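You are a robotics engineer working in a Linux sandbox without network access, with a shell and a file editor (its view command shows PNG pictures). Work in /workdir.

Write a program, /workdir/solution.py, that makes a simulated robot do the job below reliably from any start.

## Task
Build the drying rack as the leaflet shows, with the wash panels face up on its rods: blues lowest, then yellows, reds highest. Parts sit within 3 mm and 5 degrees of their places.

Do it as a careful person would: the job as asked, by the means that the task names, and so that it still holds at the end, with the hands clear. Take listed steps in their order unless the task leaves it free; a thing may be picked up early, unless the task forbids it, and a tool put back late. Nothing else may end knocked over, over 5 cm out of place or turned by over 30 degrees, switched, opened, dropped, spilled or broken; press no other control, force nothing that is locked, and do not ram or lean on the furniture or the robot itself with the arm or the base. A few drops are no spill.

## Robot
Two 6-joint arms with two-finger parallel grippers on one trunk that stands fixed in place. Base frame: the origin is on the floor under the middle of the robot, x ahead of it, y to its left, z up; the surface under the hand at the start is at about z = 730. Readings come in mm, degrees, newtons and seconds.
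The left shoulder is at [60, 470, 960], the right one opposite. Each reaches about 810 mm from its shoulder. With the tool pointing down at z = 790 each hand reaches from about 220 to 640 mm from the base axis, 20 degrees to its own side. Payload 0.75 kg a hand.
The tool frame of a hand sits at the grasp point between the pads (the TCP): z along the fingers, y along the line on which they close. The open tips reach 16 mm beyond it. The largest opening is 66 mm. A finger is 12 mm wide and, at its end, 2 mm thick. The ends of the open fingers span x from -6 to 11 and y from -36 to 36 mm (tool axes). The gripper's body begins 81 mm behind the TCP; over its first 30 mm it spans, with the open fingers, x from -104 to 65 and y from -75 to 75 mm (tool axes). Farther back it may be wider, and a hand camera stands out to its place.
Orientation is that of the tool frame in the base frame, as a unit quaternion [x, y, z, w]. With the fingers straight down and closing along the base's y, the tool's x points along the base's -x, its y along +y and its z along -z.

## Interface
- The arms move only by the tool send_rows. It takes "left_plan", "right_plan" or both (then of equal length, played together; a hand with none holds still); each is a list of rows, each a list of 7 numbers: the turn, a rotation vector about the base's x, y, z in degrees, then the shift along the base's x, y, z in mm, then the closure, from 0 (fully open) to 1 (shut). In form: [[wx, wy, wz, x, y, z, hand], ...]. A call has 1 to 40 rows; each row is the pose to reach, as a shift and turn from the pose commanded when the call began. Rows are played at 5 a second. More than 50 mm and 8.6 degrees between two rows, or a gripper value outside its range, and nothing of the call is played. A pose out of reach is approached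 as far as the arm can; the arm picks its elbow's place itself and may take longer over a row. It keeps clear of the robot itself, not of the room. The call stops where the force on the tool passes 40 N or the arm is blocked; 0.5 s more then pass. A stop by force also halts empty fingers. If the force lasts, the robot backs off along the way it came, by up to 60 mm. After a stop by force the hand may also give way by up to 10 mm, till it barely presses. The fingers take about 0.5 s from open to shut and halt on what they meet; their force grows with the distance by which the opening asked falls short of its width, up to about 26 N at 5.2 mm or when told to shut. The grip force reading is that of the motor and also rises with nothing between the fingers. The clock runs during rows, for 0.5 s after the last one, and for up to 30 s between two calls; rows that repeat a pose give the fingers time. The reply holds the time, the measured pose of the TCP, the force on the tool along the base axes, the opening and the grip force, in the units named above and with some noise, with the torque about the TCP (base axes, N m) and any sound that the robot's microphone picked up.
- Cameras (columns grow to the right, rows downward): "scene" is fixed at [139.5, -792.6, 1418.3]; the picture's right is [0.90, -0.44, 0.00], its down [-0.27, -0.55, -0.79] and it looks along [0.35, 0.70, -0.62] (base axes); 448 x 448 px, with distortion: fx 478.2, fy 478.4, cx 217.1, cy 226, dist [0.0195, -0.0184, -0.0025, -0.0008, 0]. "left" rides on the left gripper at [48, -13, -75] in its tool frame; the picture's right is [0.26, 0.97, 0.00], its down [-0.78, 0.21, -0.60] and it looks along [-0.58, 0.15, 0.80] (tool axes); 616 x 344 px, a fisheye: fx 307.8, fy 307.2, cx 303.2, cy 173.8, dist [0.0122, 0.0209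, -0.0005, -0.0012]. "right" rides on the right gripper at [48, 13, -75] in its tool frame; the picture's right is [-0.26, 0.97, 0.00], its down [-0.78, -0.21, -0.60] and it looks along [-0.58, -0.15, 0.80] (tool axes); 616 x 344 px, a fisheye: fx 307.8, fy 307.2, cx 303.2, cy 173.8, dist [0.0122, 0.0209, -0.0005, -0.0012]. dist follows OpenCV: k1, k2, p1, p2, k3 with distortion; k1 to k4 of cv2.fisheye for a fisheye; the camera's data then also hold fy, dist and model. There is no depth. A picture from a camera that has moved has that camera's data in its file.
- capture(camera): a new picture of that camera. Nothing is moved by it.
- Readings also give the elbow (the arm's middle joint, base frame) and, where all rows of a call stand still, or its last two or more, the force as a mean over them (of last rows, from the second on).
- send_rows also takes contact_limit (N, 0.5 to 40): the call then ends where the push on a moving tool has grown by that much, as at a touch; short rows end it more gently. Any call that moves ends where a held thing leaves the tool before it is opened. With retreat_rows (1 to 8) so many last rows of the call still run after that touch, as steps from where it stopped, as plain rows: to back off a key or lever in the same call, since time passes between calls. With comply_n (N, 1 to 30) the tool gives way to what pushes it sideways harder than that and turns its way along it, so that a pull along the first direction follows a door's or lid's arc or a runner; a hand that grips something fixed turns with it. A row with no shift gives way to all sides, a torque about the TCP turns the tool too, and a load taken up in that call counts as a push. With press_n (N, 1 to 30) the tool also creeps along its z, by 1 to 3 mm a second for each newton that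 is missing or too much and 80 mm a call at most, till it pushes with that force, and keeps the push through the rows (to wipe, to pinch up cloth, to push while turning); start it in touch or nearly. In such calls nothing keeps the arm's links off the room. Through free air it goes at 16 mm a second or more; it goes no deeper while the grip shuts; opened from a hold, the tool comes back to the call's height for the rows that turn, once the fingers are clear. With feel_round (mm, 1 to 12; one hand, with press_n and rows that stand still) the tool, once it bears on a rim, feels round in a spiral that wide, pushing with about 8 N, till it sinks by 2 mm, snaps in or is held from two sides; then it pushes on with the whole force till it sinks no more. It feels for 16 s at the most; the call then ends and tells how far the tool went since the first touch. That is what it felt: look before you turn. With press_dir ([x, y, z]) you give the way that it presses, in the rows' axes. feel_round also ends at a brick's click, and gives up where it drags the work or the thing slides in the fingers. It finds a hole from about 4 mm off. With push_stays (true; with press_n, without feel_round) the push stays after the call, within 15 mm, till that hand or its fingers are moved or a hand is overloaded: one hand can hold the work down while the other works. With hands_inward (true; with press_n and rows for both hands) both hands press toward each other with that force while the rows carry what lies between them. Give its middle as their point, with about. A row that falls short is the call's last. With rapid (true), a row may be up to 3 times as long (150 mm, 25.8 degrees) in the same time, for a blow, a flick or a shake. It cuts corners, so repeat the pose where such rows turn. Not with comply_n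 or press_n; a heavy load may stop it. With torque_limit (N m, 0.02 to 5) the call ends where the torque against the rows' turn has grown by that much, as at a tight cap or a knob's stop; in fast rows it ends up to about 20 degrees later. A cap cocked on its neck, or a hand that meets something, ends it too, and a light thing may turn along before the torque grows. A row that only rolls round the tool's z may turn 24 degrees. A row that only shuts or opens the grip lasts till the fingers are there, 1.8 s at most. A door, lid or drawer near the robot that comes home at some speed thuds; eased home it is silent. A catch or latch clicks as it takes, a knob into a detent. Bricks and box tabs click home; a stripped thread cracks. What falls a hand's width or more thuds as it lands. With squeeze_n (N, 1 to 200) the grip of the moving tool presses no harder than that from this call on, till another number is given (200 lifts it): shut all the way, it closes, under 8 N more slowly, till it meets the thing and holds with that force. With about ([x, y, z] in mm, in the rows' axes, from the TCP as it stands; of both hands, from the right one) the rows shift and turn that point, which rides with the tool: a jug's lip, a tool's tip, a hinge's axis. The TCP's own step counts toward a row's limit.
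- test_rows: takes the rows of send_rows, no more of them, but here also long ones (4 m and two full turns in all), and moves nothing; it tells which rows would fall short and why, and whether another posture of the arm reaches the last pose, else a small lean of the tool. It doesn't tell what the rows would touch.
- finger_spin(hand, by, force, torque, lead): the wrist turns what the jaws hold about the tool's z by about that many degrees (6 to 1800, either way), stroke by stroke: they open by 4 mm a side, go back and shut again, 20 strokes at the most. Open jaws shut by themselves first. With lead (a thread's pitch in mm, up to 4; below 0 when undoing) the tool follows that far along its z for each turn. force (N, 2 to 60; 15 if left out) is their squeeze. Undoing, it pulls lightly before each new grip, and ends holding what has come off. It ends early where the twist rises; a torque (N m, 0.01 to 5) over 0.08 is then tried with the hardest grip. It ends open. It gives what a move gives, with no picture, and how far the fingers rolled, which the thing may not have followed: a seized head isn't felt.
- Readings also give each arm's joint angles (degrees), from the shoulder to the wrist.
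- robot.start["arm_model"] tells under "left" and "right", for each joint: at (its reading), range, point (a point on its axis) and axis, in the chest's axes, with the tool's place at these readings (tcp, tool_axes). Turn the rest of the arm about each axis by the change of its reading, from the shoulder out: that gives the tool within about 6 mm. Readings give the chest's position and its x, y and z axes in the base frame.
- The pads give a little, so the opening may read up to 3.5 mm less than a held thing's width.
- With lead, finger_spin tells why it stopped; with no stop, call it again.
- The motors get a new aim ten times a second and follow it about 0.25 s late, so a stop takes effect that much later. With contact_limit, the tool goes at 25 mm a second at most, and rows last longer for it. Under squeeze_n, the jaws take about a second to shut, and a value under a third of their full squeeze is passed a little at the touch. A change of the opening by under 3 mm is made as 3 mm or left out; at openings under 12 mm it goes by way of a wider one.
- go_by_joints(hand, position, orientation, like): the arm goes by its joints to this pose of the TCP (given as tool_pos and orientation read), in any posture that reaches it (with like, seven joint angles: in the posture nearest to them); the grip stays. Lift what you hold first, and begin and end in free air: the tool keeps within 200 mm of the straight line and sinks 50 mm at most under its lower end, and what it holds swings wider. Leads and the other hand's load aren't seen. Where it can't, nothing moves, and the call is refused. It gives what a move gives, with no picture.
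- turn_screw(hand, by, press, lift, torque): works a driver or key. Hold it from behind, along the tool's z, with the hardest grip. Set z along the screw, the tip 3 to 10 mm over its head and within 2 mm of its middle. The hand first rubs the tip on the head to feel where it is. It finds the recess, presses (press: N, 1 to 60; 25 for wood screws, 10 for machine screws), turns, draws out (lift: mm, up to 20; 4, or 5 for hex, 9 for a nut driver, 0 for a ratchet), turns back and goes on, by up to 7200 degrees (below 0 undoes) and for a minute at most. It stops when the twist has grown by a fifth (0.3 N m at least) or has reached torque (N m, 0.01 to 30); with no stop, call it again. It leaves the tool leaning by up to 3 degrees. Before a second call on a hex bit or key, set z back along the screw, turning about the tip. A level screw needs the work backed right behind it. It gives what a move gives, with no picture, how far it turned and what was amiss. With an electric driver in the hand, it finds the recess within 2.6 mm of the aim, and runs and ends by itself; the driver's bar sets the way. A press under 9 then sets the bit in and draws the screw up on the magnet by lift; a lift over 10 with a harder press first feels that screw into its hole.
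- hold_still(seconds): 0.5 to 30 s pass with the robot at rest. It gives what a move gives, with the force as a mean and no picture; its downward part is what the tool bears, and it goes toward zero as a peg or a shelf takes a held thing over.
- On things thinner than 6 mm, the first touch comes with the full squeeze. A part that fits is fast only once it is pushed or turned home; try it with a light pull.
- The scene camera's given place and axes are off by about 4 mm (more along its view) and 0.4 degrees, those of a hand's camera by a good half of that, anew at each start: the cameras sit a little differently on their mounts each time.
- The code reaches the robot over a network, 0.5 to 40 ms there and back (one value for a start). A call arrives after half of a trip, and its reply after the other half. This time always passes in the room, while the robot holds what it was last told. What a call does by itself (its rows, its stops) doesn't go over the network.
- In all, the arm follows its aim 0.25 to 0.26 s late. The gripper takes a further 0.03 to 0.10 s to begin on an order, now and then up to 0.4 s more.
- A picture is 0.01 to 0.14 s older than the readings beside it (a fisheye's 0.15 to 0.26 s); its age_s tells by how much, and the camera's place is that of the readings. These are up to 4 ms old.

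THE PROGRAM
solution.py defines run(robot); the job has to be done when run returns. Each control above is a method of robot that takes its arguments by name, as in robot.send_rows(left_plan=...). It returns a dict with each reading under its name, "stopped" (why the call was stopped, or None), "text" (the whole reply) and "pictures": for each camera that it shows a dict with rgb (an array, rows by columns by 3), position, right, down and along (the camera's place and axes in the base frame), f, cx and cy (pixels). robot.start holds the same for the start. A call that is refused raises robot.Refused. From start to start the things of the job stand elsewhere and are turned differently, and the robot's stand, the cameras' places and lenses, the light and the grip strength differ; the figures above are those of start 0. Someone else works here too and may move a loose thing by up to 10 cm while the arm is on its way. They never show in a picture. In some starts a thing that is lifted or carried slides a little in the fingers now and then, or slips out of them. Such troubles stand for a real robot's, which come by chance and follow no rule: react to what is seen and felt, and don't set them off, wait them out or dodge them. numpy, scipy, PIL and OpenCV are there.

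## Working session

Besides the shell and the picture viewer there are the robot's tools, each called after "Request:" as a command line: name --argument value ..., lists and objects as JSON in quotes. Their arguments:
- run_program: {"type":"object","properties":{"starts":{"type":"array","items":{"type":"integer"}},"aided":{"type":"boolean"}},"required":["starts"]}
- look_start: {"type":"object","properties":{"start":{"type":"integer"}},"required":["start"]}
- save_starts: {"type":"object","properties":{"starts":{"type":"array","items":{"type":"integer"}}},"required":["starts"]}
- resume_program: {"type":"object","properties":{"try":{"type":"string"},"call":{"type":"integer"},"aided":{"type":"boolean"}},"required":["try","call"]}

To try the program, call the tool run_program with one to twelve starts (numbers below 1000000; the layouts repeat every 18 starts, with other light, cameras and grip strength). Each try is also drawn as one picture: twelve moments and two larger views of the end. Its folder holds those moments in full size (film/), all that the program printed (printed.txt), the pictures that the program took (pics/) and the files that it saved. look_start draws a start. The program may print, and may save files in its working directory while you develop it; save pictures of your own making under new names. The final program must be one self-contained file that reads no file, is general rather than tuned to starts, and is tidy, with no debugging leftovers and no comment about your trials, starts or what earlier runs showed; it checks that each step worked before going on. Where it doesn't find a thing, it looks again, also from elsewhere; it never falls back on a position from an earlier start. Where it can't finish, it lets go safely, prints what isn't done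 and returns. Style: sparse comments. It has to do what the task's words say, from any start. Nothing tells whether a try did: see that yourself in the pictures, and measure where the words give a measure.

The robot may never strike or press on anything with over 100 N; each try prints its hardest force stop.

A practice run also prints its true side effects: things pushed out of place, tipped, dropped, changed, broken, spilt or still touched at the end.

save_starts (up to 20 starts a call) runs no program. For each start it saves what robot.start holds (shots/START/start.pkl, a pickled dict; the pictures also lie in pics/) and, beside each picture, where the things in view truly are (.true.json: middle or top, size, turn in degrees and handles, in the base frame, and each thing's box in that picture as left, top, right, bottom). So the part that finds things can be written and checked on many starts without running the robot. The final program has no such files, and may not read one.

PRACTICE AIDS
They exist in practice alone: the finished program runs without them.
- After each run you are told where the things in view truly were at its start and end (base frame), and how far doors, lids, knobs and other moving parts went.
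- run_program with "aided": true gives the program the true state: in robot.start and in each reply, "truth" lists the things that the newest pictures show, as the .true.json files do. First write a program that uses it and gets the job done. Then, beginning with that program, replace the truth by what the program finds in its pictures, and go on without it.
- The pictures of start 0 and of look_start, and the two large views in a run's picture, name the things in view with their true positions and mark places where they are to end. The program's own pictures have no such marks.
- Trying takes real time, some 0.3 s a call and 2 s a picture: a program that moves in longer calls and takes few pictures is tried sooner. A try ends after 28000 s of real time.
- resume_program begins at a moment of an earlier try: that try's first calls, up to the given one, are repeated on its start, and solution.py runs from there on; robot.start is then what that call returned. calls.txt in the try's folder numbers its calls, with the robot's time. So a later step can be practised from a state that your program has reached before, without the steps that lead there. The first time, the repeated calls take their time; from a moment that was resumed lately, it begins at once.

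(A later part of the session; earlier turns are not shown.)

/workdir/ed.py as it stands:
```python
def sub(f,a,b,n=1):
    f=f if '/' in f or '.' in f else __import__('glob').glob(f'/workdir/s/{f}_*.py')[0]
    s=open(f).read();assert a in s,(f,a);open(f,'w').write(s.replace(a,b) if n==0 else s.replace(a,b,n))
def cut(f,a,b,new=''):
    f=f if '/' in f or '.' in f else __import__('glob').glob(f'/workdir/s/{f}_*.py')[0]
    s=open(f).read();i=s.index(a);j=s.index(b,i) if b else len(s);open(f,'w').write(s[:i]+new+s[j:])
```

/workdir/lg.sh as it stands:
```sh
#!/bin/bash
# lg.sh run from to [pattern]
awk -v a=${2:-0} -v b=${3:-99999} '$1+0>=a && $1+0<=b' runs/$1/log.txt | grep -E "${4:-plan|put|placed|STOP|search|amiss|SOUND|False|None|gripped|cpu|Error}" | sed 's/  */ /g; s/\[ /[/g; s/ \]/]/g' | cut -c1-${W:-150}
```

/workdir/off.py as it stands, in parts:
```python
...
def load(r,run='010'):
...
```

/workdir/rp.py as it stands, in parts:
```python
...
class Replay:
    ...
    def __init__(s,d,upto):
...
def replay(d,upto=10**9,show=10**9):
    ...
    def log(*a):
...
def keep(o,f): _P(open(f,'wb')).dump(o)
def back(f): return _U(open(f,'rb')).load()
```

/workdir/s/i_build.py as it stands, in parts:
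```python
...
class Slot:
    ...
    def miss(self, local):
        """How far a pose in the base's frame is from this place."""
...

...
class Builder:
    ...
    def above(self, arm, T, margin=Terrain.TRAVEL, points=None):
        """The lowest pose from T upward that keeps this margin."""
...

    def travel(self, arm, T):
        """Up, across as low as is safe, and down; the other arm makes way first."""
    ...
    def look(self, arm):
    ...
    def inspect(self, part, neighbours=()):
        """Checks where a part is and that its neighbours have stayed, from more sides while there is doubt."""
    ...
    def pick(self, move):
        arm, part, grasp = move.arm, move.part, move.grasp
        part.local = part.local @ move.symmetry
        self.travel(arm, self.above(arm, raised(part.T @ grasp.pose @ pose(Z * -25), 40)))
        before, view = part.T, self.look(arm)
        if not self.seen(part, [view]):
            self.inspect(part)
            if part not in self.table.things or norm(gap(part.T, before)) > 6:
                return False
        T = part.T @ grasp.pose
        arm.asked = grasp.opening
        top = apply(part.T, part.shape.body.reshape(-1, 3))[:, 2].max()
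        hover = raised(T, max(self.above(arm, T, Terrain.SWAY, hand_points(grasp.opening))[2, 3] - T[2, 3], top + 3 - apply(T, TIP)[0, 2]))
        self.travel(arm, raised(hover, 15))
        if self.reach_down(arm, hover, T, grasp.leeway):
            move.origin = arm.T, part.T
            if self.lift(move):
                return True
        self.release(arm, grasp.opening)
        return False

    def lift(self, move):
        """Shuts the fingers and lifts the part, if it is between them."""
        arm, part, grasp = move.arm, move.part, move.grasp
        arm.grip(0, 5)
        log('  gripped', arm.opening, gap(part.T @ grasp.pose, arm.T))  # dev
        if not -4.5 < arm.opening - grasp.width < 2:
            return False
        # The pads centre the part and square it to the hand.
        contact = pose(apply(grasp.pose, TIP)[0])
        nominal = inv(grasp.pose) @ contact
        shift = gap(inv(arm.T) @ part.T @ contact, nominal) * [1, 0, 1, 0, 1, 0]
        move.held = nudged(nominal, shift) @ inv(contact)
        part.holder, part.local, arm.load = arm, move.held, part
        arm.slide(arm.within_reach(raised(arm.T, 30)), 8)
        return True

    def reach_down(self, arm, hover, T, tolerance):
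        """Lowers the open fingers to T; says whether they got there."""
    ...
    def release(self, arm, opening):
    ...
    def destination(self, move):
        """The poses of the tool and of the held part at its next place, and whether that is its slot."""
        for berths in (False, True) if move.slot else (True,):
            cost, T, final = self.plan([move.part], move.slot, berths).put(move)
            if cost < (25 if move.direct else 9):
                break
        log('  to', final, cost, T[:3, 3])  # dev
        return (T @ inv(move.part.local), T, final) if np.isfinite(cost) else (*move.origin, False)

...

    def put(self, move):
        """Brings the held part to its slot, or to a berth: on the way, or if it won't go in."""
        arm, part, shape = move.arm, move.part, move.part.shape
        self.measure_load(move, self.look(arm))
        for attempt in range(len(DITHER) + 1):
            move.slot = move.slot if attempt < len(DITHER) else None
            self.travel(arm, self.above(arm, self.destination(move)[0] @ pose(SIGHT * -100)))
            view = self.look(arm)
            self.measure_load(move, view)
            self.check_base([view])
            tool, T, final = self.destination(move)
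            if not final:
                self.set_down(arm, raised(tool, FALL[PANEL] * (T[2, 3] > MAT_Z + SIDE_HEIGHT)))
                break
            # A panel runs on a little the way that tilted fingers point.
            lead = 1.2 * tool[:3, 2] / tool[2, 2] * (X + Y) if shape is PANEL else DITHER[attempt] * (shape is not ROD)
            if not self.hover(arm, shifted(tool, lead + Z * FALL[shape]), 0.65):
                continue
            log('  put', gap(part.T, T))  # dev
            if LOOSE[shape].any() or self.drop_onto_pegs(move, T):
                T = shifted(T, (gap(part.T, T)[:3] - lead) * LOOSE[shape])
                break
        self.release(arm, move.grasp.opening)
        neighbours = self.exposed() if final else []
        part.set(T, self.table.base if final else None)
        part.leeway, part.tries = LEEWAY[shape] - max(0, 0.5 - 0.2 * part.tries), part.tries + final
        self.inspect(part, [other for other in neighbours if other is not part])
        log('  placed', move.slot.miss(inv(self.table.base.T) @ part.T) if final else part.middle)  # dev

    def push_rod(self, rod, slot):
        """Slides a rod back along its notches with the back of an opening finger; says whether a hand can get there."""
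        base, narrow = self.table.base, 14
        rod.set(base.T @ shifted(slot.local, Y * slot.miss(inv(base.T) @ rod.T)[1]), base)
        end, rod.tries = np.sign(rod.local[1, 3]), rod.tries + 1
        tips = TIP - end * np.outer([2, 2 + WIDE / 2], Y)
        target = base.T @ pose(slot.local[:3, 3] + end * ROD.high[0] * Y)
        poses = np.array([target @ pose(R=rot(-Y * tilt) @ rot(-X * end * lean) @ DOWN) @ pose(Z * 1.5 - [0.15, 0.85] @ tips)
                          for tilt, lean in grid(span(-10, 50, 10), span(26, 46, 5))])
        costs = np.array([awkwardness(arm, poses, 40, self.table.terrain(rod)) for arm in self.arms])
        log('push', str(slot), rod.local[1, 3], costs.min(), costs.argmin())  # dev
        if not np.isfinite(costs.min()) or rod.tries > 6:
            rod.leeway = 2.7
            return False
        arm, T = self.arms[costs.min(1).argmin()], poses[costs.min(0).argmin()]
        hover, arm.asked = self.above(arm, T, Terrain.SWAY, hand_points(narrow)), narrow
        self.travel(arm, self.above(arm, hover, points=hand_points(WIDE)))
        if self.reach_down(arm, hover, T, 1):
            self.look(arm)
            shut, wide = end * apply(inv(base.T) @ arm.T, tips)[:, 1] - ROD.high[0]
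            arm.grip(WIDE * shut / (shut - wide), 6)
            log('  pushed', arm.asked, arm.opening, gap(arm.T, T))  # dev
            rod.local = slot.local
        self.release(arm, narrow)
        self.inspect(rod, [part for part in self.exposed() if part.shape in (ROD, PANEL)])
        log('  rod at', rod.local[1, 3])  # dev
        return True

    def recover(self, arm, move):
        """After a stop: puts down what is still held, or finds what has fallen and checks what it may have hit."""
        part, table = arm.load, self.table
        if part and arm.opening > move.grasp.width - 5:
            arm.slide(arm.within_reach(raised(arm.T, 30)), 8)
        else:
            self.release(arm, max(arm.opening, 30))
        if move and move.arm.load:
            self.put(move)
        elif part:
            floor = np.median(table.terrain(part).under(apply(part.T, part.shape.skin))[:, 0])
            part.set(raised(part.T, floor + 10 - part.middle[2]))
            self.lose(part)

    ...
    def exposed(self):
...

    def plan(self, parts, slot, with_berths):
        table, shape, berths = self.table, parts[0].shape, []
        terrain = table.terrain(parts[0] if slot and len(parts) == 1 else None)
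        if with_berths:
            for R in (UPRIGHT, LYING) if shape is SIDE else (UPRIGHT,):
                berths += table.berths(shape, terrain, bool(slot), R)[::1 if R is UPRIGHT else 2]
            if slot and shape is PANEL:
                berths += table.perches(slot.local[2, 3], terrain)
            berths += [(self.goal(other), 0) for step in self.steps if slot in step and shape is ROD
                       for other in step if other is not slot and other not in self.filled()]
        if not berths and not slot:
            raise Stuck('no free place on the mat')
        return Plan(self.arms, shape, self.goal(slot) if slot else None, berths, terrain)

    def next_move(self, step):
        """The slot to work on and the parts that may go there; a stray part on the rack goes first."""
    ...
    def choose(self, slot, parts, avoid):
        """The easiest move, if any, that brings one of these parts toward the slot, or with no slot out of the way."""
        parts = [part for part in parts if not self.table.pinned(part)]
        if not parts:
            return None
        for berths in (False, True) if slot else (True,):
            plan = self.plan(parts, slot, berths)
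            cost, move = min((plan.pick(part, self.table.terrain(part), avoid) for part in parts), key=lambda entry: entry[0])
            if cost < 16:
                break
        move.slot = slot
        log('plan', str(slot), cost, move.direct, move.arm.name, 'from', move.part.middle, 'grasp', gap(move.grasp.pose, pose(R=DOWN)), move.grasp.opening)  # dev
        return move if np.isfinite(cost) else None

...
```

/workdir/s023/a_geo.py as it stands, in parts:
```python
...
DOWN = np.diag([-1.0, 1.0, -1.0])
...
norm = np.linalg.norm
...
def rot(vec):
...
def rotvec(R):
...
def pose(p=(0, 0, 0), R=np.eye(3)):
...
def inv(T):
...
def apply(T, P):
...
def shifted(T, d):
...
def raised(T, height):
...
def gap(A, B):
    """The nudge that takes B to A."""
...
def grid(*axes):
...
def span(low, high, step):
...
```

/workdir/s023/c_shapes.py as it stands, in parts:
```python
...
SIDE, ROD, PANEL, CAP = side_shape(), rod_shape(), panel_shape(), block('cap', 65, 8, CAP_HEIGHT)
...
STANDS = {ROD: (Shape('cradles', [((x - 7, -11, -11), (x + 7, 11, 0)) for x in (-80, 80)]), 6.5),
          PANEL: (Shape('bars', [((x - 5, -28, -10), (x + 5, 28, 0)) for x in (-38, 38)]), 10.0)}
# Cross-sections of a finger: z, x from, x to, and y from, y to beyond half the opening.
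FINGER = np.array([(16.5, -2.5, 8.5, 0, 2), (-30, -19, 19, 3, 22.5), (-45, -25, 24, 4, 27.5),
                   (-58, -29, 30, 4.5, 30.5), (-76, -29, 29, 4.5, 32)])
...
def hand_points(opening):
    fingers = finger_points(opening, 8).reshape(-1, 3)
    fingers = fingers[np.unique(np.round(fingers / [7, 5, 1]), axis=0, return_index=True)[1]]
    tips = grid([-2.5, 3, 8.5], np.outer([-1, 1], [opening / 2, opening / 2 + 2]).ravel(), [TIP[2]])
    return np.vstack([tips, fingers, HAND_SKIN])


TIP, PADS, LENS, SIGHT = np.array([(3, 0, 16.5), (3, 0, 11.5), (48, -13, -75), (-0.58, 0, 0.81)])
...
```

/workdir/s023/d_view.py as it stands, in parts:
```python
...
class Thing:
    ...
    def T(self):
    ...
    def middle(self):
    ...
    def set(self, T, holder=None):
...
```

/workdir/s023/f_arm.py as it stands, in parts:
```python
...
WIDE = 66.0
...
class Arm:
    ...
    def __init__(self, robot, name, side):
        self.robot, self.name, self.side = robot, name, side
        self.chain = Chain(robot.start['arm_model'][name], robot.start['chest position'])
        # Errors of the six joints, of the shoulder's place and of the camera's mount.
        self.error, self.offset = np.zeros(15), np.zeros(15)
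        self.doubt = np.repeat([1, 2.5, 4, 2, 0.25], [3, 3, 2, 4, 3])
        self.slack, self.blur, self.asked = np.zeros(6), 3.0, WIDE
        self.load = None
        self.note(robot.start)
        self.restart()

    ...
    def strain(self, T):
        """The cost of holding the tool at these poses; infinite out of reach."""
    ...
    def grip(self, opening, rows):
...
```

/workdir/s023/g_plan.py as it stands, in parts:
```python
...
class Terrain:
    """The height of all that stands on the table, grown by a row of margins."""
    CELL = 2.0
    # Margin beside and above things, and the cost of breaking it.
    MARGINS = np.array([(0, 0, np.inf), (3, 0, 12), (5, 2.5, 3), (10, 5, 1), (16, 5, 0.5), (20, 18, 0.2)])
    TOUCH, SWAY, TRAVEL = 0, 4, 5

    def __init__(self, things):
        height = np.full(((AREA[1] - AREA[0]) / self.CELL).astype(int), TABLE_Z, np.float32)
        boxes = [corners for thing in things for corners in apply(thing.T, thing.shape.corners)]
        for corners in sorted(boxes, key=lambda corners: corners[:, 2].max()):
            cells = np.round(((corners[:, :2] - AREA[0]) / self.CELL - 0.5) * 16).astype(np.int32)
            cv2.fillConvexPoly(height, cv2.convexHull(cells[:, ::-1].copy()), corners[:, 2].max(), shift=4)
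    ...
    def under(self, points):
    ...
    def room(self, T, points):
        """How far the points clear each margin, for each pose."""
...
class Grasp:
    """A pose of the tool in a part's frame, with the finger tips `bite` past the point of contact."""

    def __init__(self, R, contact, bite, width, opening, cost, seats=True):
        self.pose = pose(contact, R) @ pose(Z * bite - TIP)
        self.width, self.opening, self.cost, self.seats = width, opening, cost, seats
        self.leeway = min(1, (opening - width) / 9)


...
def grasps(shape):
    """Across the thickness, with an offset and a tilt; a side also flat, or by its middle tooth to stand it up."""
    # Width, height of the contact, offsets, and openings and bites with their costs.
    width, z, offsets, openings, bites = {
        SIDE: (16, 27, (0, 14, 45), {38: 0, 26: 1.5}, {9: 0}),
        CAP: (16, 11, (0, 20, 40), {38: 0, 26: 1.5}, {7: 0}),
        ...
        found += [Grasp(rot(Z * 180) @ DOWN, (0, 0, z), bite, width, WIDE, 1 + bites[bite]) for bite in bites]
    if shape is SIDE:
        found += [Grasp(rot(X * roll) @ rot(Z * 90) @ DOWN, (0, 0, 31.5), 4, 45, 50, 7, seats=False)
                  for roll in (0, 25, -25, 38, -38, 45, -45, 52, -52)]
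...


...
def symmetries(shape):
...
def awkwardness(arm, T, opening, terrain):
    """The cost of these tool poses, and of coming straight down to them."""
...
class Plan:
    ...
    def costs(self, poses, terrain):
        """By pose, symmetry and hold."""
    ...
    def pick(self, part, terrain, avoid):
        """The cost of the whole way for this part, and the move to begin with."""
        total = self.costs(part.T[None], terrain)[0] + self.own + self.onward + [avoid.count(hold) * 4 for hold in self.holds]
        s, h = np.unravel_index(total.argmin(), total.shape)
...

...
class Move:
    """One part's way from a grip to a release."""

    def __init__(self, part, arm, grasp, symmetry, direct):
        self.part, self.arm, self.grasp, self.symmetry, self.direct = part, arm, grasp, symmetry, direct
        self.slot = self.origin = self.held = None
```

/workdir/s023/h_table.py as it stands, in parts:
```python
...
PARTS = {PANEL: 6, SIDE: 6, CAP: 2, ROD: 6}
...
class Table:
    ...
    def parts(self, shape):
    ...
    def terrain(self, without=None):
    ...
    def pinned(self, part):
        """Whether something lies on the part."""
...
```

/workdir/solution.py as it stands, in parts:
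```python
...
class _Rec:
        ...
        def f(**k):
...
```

```bash
cd /workdir && export OMP_NUM_THREADS=1
cat > t56.py <<'E'
exec(open('rp.py').read())
_h=Builder.hover;_k=[0]
def _hov(self,arm,tool,tol):
    if arm.load and arm.load.shape is ROD and tol<1: _k[0]+=1; tool=shifted(tool,Y*[3,-3,-4.5,4.5,-2.5,2.5][_k[0]%6])
    return _h(self,arm,tool,tol)
Builder.hover=_hov
d,c=sys.argv[1],int(sys.argv[2])
B=replay(d,c);keep(B,'st/b%s_%d.pkl'%(d,c))
E
(SRC=s023 python t56.py 023_start42 705 | tail -2 & SRC=s023 python t56.py 023_start46 1012 | tail -2; wait)
cat > t57.py <<'E'
exec(open('rp.py').read())
B=back('st/b023_start42_705.pkl');p=[t for t in B.table.parts(PANEL) if t.colour=='ultramarine'][0];print(p.T[:3,3],rotvec(p.T[:3,:3])*10)
slot=B.steps[2][0];P=B.plan([p],slot,True);c=P.costs(p.T[None],B.table.terrain(p))[0,0]
print(np.isfinite(c).sum(),np.isfinite(P.onward).sum(),len(P.places),np.isfinite(P.remaining).sum())
for h in np.flatnonzero(np.isfinite(c))[:6]: print(P.holds[h][0].name,gap(P.holds[h][1].pose,pose(R=DOWN)),c[h],P.onward[h])
E
SRC=s023 python t57.py
```

```text
ended Done()
ended Stuck('a cap is out of reach')
[595.4 334.4 742.3] [  -0.    -0.1 -149.9]
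0 194 131 100
```

```bash
cd /workdir && export OMP_NUM_THREADS=1; W=150 ./lg.sh 023_start42 429 686 "plan (None|the left ul)|to False|placed \[[0-9]{3}|seen panel" | head; cat >> t57.py <<'E'
g=[g for g in grasps(PANEL) if abs(gap(g.pose,pose(R=DOWN))[4])<1 and g.pose[2,3]>15 and g.opening==60][0]
for T in (p.T@g.pose,):
    ter=B.table.terrain(p);pts=apply(T,hand_points(60));r=pts[:,2]-ter.under(pts)[:,0];i=np.argsort(r)[:3];print(pts[i],r[i]*10,B.arms[0].strain(T[None]))
print(B.table.mat.T[:3,3]*10)
E
SRC=s023 python t57.py
```

```text
429 plan None 19.2 False left from [561.5 41. 796.] grasp [-15. 0. 11.9 0. -22. 0.] 66.0
431 seen panel True [89.5 96.2] [93. 24.] [-0.1 0.2 0.4 0. -0. -0.2] [0.4 35.7 52.9]
438 to False 9.8 [595.1 334.5 742.]
440 to False 9.8 [595.1 334.5 742.]
449 seen panel True [94.5 96.9] [108. 63.] [0.3 -0.1 0.3 -0. -0. 0.] [595.4 334.4 742.3]
449 placed [595.4 334.4 743.8]
683 plan the left ultramarine panel, 52 mm up inf True left from [595.4 334.4 743.8] grasp [3. 0. 11.5 0. 0. 0.] 66.0
683 plan None 9.4 False left from [580.9 266.6 760.] grasp [-11. 0. 34.5 0. 0. 0.] 38
[595.4 334.4 742.3] [  -0.    -0.1 -149.9]
0 194 131 100
[[583.6 293.9 765.9]
 [571.6 293.6 773.6]
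 [582.7 290.6 773.6]] [-121.2  -44.2  -44.1] [0.2]
[4951.7   61.7 7300. ]
```

```bash
cd /workdir && export OMP_NUM_THREADS=1; cat >> t57.py <<'E'
s=min(B.table.parts(SIDE),key=lambda s:norm(s.middle-[573,287,760]));s.set(pose((580.9,266.6,742)))
for t in B.table.things[2:]:
    if norm(t.middle-p.middle)<130: print(t.shape.name,t.middle,rotvec(t.T[:3,:3]))
T=p.T@g.pose;ter=B.table.terrain(p);pts=apply(T,hand_points(60));r=pts[:,2]-ter.under(pts)[:,0];i=np.argsort(r)[:3];print(pts[i],r[i]*10,ter.room(T[None],hand_points(60)))
print([ (f.shape.name,f.T[:3,3]) for f in B.table.fixtures if norm(f.T[:2,3]-p.middle[:2])<200])
print(P.costs(p.T[None],ter).min(),P.costs(raised(p.T,-.3)[None],ter).min())
E
SRC=s023 python t57.py | tail -12
```

```text
 [582.7 290.6 773.6]] [-121.2  -44.2  -44.1] [0.2]
[4951.7   61.7 7300. ]
panel [595.4 334.4 743.8] [ -0.  -0. -15.]
side [580.9 266.6 760. ] [0. 0. 0.]
side [580.9 410.6 760. ] [-0.   0.  -0.1]
side [580.8 218.7 760. ] [-0.  0.  0.]
rod [475.3 290.8 753.5] [ -0.   -0.  -90.6]
[[598.4 366.8 742.8]
 [597.8 364.8 742.8]
 [602.1 363.7 742.8]] [7.9 7.9 8. ] [[  0.8   0.8  -1.7  -4.2 -17.1 -51.2]]
[('cradles', array([435.6, 290.6, 753.5])), ('cradles', array([475.3, 290.8, 753.5]))]
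3.0001721177443135 3.0001721100940775
```

```bash
cd /workdir && export OMP_NUM_THREADS=1; cat >> t57.py <<'E'
P=B.plan([p],slot,True);print(P.pick(p,ter,[])[0]);c=P.costs(p.T[None],ter)[0,0]
for h in np.flatnonzero(np.isfinite(c))[:6]: print(P.holds[h][0].name,gap(P.holds[h][1].pose,pose(R=DOWN)),c[h],P.onward[h])
print(np.isfinite(P.remaining).sum(),np.sort(P.remaining)[:20],len(P.places))
B2=back('st/b023_start42_705.pkl');print(B.table.pinned(p))
E
SRC=s023 python t57.py | tail -9; W=150 ./lg.sh 023_start42 668 686 "." | grep -v -E "settle|look" | head -12
```

```text
inf
left [ 3.  0. 17.  0.  0.  0.] 3.2701051856238195 inf
left [ 3.  0. 17.  0.  0.  0.] 3.2701051856238195 inf
left [17.  0. 17.  0.  0.  0.] 3.914846075843584 inf
left [17.  0. 17.  0.  0.  0.] 3.914846075843584 inf
left [-46.   0.  17.   0.   0.   0.] 3.0001721177443135 inf
left [-46.   0.  17.   0.   0.   0.] 3.0001721177443135 inf
100 [ 0.  12.4 13.  13.1 13.6 13.9 14.  14.1 14.1 14.2 14.3 14.6 14.6 14.6 14.7 14.8 14.9 14.9 15.1 15.2] 180
False
669 to True 4.3 [588.3 5.2 789.4]
675 put [0.2 2.4 12.2 0.3 -0.3 -0.1]
683 seen rod True [119.4 100.3] [58. 36.] [-0.1 -1.2 -0. 0. -0. -0.] [27.9 1.3 47.5]
683 seen side True [95.3 69.2] [84. 63.] [-0. 0. 0. 0. -0. -0.1] [-0.2 90.1 17.5]
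683 seen side True [95.6 86.2] [89. 63.] [-0.1 -0.1 0.2 -0.1 0.3 0.1] [-0.2 -89.8 17.7]
683 seen rod True [121.9 89.1] [94. 48.] [-0.2 -0. -0. -0. -0. 0.] [-28.2 2.5 47.5]
683 placed [-0.1 1.3 -0. 0. 0. -0.]
683 plan the left ultramarine panel, 52 mm up inf True left from [595.4 334.4 743.8] grasp [3. 0. 11.5 0. 0. 0.] 66.0
683 plan None 9.4 False left from [580.9 266.6 760.] grasp [-11. 0. 34.5 0. 0. 0.] 38
686 seen side True [97.7 85.7] [85. 61.] [-0.2 0. 0.1 0.1 0. -0.1] [580.7 266.7 742.1]
```

```bash
cd /workdir && cat > e9.py <<'E'
from ed import *
sub('c','FINGER = np.array([(16.5, -2.5, 8.5, 0, 2), (-30, -19, 19, 3, 22.5)','FINGER = np.array([(16.5, -3.5, 9.5, 0, 2), (-30, -20, 20, 3, 22.5)')
sub('c','tips = grid([-2.5, 3, 8.5],','tips = grid(span(*FINGER[0, 1:3], 7),')
sub('g','(3, 0, 12), (5, 2.5, 3)','(3, 0, 25), (5, 2.5, 4)')
cut('g','    # Width, height of the contact','    if shape is SIDE:\n        found +=','''    # Width, height of the contact, bite, offsets, and openings with their costs.
    width, z, deep, offsets, openings = {
        SIDE: (16, 27, 9, (0, 14, -14, 45, -45, -58), {38: 0, 26: 1.5}),
        CAP: (16, 11, 7, (0, 20, -20, 40, -40, -56), {38: 0, 26: 1.5}),
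        ROD: (10, 0, 6.5, (0, 25, -25, 50, -50, -85), {28: 0, 19: 3}),
        PANEL: (52, 1.5, 6.5, (0, 14, -14, 49, -49), {WIDE: 0, 60: 2})}[shape]
    turns = [(x, 0, tilt) for x in offsets for tilt in (0, 12, -12, 22, -22, -32, -42)] + [(0, 180, 0)] * (shape is PANEL)
    found = []
    for (x, yaw, tilt), opening in itertools.product(turns, openings):
        R, cost = rot(Z * yaw) @ rot(Y * tilt) @ DOWN, (x / 25) ** 2 + openings[opening] + yaw / 180
        found.append(Grasp(R, (x, 0, z), deep, width, opening, cost))
        # What lies flat on the mat is taken with the lowest corners of the tips touching it.
        shallow = (z - shape.low[2] - 0.6 - np.ptp(FINGER[0, 1:3]) / 2 * abs(R[2, 0])) / -R[2, 2]
        if shape in STANDS and (abs(x) < 30 or x == offsets[-1]):
            found.append(Grasp(R, (x, 0, z), shallow, width, opening, cost + 5 + abs(tilt) / 8, press=1.0 * (shape is PANEL) + 0.5))
''')
sub('g','''    def __init__(self, R, contact, bite, width, opening, cost, seats=True):
        self.pose = pose(contact, R) @ pose(Z * bite - TIP)
        self.width, self.opening, self.cost, self.seats = width, opening, cost, seats''','''    def __init__(self, R, contact, bite, width, opening, cost, seats=True, press=0.0):
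        self.pose, self.contact = pose(contact, R) @ pose(Z * bite - TIP), pose(contact)
        self.width, self.opening, self.cost, self.seats, self.press = width, opening, cost, seats, press''')
cut('g','        total = self.costs(part.T[None], terrain)[0]','    def put(','''        # Beside something tall the hand may lean away from it: a narrow part turns with the closing pads.
        pivot = self.holds[0][1].contact * [1, 1, 1, [0, 0, 1, 1]][0] if False else pose(Z * self.holds[0][1].contact[2, 3])
        leans = np.array([0] if self.shape is PANEL else [0, 12, -12, 22, -22, 32, -32])
        poses = np.array([raised(part.T @ pivot @ pose(R=rot(X * lean)) @ inv(pivot), abs(lean) / 7) for lean in leans])
        total = self.costs(poses, terrain) + self.own + self.onward + [avoid.count(hold) * 4 for hold in self.holds]
        total[1:] += np.abs(leans[1:, None, None]) / 3 + [6 if grasp.seats else np.inf for _, grasp in self.holds]
        k, s, h = np.unravel_index(total.argmin(), total.shape)
        symmetry = symmetries(self.shape)[s]
        return total[k, s, h], Move(part, *self.holds[h], symmetry, inv(part.T @ symmetry) @ poses[k] @ symmetry, self.direct[h])

''')
sub('g','self.holds[0][1].contact * [1, 1, 1, [0, 0, 1, 1]][0] if False else pose(Z * self.holds[0][1].contact[2, 3])','pose(Z * self.holds[0][1].contact[2, 3])')
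sub('g','''symmetry, direct):
        self.part, self.arm, self.grasp, self.symmetry, self.direct = part, arm, grasp, symmetry, direct''','''symmetry, lean, direct):
        self.part, self.arm, self.grasp, self.symmetry, self.lean, self.direct = part, arm, grasp, symmetry, lean, direct''')
sub('i','raised(part.T @ grasp.pose @ pose(Z * -25), 40)','raised(part.T @ move.lean @ grasp.pose @ pose(Z * -25), 40)')
sub('i','        T = part.T @ grasp.pose\n','        T = raised(part.T @ move.lean @ grasp.pose, -grasp.press)\n')
sub('i','''        contact = pose(apply(grasp.pose, TIP)[0])
        nominal = inv(grasp.pose) @ contact
''','''        contact = grasp.contact
        nominal = inv(grasp.pose) @ contact
''')
sub('i','''        if with_berths:
            for R in''','''        if with_berths:
            for R in''')
sub('i','def plan(self, parts, slot, with_berths):','def plan(self, parts, slot, with_berths, start):')
sub('i','''        if not berths and not slot:''','''        berths = [(T, penalty) for T, penalty in berths if slot or norm((T - start)[:2, 3]) > 110]
        if not berths and not slot:''')
sub('i','self.plan([move.part], move.slot, berths)','self.plan([move.part], move.slot, berths, move.origin[1])')
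sub('i','''            plan = self.plan(parts, slot, berths)
            cost, move = min((plan.pick(part, self.table.terrain(part), avoid) for part in parts), key=lambda entry: entry[0])
''','''            plan = self.plan(parts, slot, berths, parts[0].T)
            # The parts nearest to the rack go first, to leave room around it.
            cost, move = min((plan.pick(part, self.table.terrain(part), avoid) for part in parts),
                             key=lambda entry: entry[0] + min(norm(entry[1].part.middle - self.table.base.middle), 270) / 25)
''')
cut('i','    def push_rod(','    def recover(','''    def push_pose(self, rod, end, narrow):
        """The best cost, arm and pose from which an opening finger brings this end of a rod to its place."""
        target, found = rod.holder.T @ pose(rod.local[:3, 3] * [1, 0, 1] + end * ROD.high[0] * Y), []
        turns = np.array([pose(R=rot(-Y * tilt) @ rot(-X * end * lean) @ DOWN) for tilt, lean in grid(span(-10, 50, 10), span(26, 46, 5))])
        for arm, distance in itertools.product(self.arms, (15, 10, 6)):
            opening = min(round(narrow + 2.3 * (abs(rod.local[1, 3]) + distance)), 56)
            poses = target @ turns @ pose(Z * 1.5 - TIP + end * (opening / 2 + 2) * Y)
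            cost = awkwardness(arm, poses @ pose(end * 4 * Y), opening - 8, self.table.terrain(rod)) + 30 / distance
            found.append((cost.min(), arm, poses[cost.argmin()]))
        return min(found, key=lambda entry: entry[0])

    def push_rod(self, rod, slot):
        """Slides a rod back along its notches with the back of an opening finger, which is steadier than the arm."""
        base, narrow = self.table.base, 13
        offset = slot.miss(inv(base.T) @ rod.T)[1]
        rod.set(base.T @ shifted(slot.local, Y * offset), base)
        end = np.sign(offset)
        cost, arm, T = self.push_pose(rod, end, narrow)
        log('push', str(slot), offset, cost, arm.name)  # dev
        if not np.isfinite(cost) or rod.tries > 8:
            rod.leeway = 2.7
            return False
        hover, arm.asked, rod.tries = self.above(arm, T, Terrain.SWAY, hand_points(narrow)), narrow, rod.tries + 1
        self.travel(arm, self.above(arm, hover, points=hand_points(WIDE)))
        reached = self.reach_down(arm, hover, T, 0.8)
        if reached:
            self.look(arm)
            shut, wide = end * apply(inv(base.T) @ arm.T, TIP - end * np.outer([2, 2 + WIDE / 2], Y))[:, 1] - ROD.high[0] - arm.overrun
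            for short in np.arange(int(abs(offset) / 1.4), -1, -1) * 3.2:
                arm.grip(WIDE * shut / (shut - wide) - short, 2)
            log('  pushed', arm.asked, arm.opening, gap(arm.T, T))  # dev
            rod.local = slot.local
        self.release(arm, narrow)
        self.inspect(rod, [part for part in self.exposed() if part.shape in (ROD, PANEL) and part is not rod])
        arm.overrun -= reached * np.clip(0.6 * end * rod.local[1, 3], -1, 1.5)
        log('  rod at', rod.local[1, 3])  # dev
        return True

''')
sub('f','self.slack, self.blur, self.asked = np.zeros(6), 3.0, WIDE','self.slack, self.blur, self.asked, self.overrun = np.zeros(6), 3.0, WIDE, 0.3')
E
python e9.py; export OMP_NUM_THREADS=1; sed -i 's/B.plan(\[p\],slot,True)/B.plan([p],slot,True,p.T)/g' t57.py
cat > t58.py <<'E'
exec(open('rp.py').read())
B=back('st/b023_start42_705.pkl');p=[t for t in B.table.parts(PANEL) if t.colour=='ultramarine'][0]
s=min(B.table.parts(SIDE),key=lambda s:norm(s.middle-[573,287,760]));s.set(pose((580.9,266.6,742)))
t0=time.time();m=B.choose(B.steps[2][0],[p],[]);print(time.time()-t0)
for r in B.table.parts(ROD):
    if r.holder:
        for dy in (3,-3,7): r.local=shifted(r.local,Y*(dy-r.local[1,3]));c,a,T=B.push_pose(r,np.sign(dy),13);print(dy,c,a.name,gap(T,B.table.base.T))
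B=back('st/b023_start46_1012.pkl');t0=time.time()
m=B.choose(B.steps[-1][1],B.next_move(B.steps[-1])[1],[]);print(time.time()-t0, m and gap(m.lean,pose()))
print([len(grasps(s)) for s in PARTS])
E
python t58.py;  python t10.py 0 19 38 161
```

```text
plan the left ultramarine panel, 52 mm up 25.0 True left from [595.4 334.4 743.8] grasp [-18.    0.   19.5   0.  -22.    0. ] 66.0
2.177469253540039
3 10.886027444221993 left [ -26.1  129.2   52.2    5.7 -165.8   38.1]
-3 3.684050240011015 right [ -23.2 -139.    48.1    2.4 -175.3  -40.7]
7 inf left [ -27.1  139.1   47.5    5.7 -165.8   38.1]
3 7.584517070244206 left [ 28.2 130.   53.2   1.  165.9 -38.1]
-3 4.261825328645442 right [  32.4 -138.3   49.1   -8.5  156.1   36.3]
7 31.53463277636749 left [ 28.5 134.   51.3   1.  165.9 -38.1]
plan the right cap, 126 mm up 33.1 True left from [363.5  73.6 751. ] grasp [-19.    0.   20.9   0.  -12.    0. ] 26
5.2816386222839355 [-0.   5.8  6.2 32.  -0.   0. ]
[130, 121, 84, 140]
0 25 73s Ls-14/21 Ls-14/21* Rs1/12 Rr0/12 Rr0/12 Rp0/21 Rp0/12 Ls-14/21 Ls1/12* Rs1/12 Lr31/-21 Lr-24/12 Rp3/0* Rp-2/32 Rp0/12 Ls-14/21 LsT* Rs1/12 Lr31/-21 Lr-24/12 Rp3/0* Rp-2/32 Rp0/12 Lc-39/12 Rc-39/12
19 28 131s Ls-46/32 LsT* Rs-15/32 Rr-25/21 Rr0/12 Rp-53/42 Rp-2/32 Ls-46/32 Ls0/21* Rs-14/21 Lr0/21* Rr-25/21 Lr-27/32 Rp3/0* Rp-53/42 Rp-2/32 Ls-16/42 LsT* Rs-14/21 Lr0/21* Rr-25/21 Lr0/21* Rr0/21 Rp-13/12* Rp-53/42 Rp-2/32 Lc-24/42 Rc-39/12
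38 26 86s Ls1/12 Ls-12/12* Rs-15/32 Lr0/12 Lr0/12 Rp-51/32* Lp-49/21 Rp-51/32 Ls-12/12 Ls3/0* Rs-14/21 Lr-24/12 Lr0/12 Rp-51/32* Lp-49/21 Rp-51/32 Ls-12/12 LsT* Rs-15/32 Lr6/-21 Lr0/12 Rp-53/42* Lp-49/21 Rp-53/42 Lc-39/12 Rc-22/32
161 24 73s Ls1/12 Ls-12/12* Rs0/21 Lr0/12 Lr0/12 Rp-51/32 Rp0/21 Ls1/12 Ls3/0* Rs-12/12 Lr-24/12 Lr0/12 Rp3/0* Rp-51/32 Rp0/21 Ls-12/12 Ls3/0* Rs-12/12 Lr-24/12 Lr0/12 Rp-53/42 Rp0/21 Lc-39/12 Rc-39/12
```

```bash
cd /workdir && export OMP_NUM_THREADS=1 && python mk.py dev && rm -rf s024 && cp -r s s024 && wc -l solution.py s/*.py && cat mk.py
```

```text
1773 lines
  1773 solution.py
    86 s/a_geo.py
    48 s/b_kin.py
   141 s/c_shapes.py
   231 s/d_view.py
   127 s/e_find.py
   137 s/f_arm.py
   158 s/g_plan.py
   224 s/h_table.py
   593 s/i_build.py
  3518 total
# mk.py dev [patch code] | final
import sys,glob,re
src=''.join(open(f).read() for f in sorted(glob.glob('/workdir/s/*.py')))
if sys.argv[1]=='final':
    src=''.join(l for l in src.splitlines(True) if not l.rstrip().endswith('# dev'))
else:
    src+='''

import pickle,collections,traceback,time as _t
np.set_printoptions(precision=1,suppress=True,linewidth=220)
VIEWS=collections.deque(maxlen=1);SEARCHES=collections.deque(maxlen=0);REC=[];LOGF=None
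def log(*a):
    print(len(REC),*[('%.1f'%x if isinstance(x,(float,np.floating)) else x) for x in a],file=LOGF,flush=True)
def _slim(o):
    o=dict(o)
    if 'pictures' in o: o['pictures']={k:{a:b for a,b in p.items() if a!='rgb'} for k,p in o['pictures'].items()}
    return o
class _Rec:
    def __init__(s,r): s.r=r;s.start=r.start;s.Refused=r.Refused
    def __getattr__(s,n):
        def f(**k):
            o=getattr(s.r,n)(**k);REC.append((n,k,_slim(o)))
            if o.get('stopped'): log('STOPPED',o['stopped'])
            if 'sound' in o.get('text','').lower() or 'thud' in o.get('text',''): log('SOUND',[l for l in o['text'].splitlines() if 'sound' in l.lower() or 'thud' in l])
            return o
        return f
_run=run
def run(robot):
    global LOGF
    LOGF=open('log.txt','w');t0=_t.process_time()
    try: _run(_Rec(robot))
    except Exception: log(traceback.format_exc());print(traceback.format_exc()[-300:])
    pickle.dump((_slim(robot.start),REC),open('rec.pkl','wb'));log('cpu',_t.process_time()-t0)
'''+(sys.argv[2] if len(sys.argv)>2 else '')+'\n'
open('/workdir/solution.py','w').write(src);compile(src,'s','exec');print(len(src.splitlines()),'lines')
```

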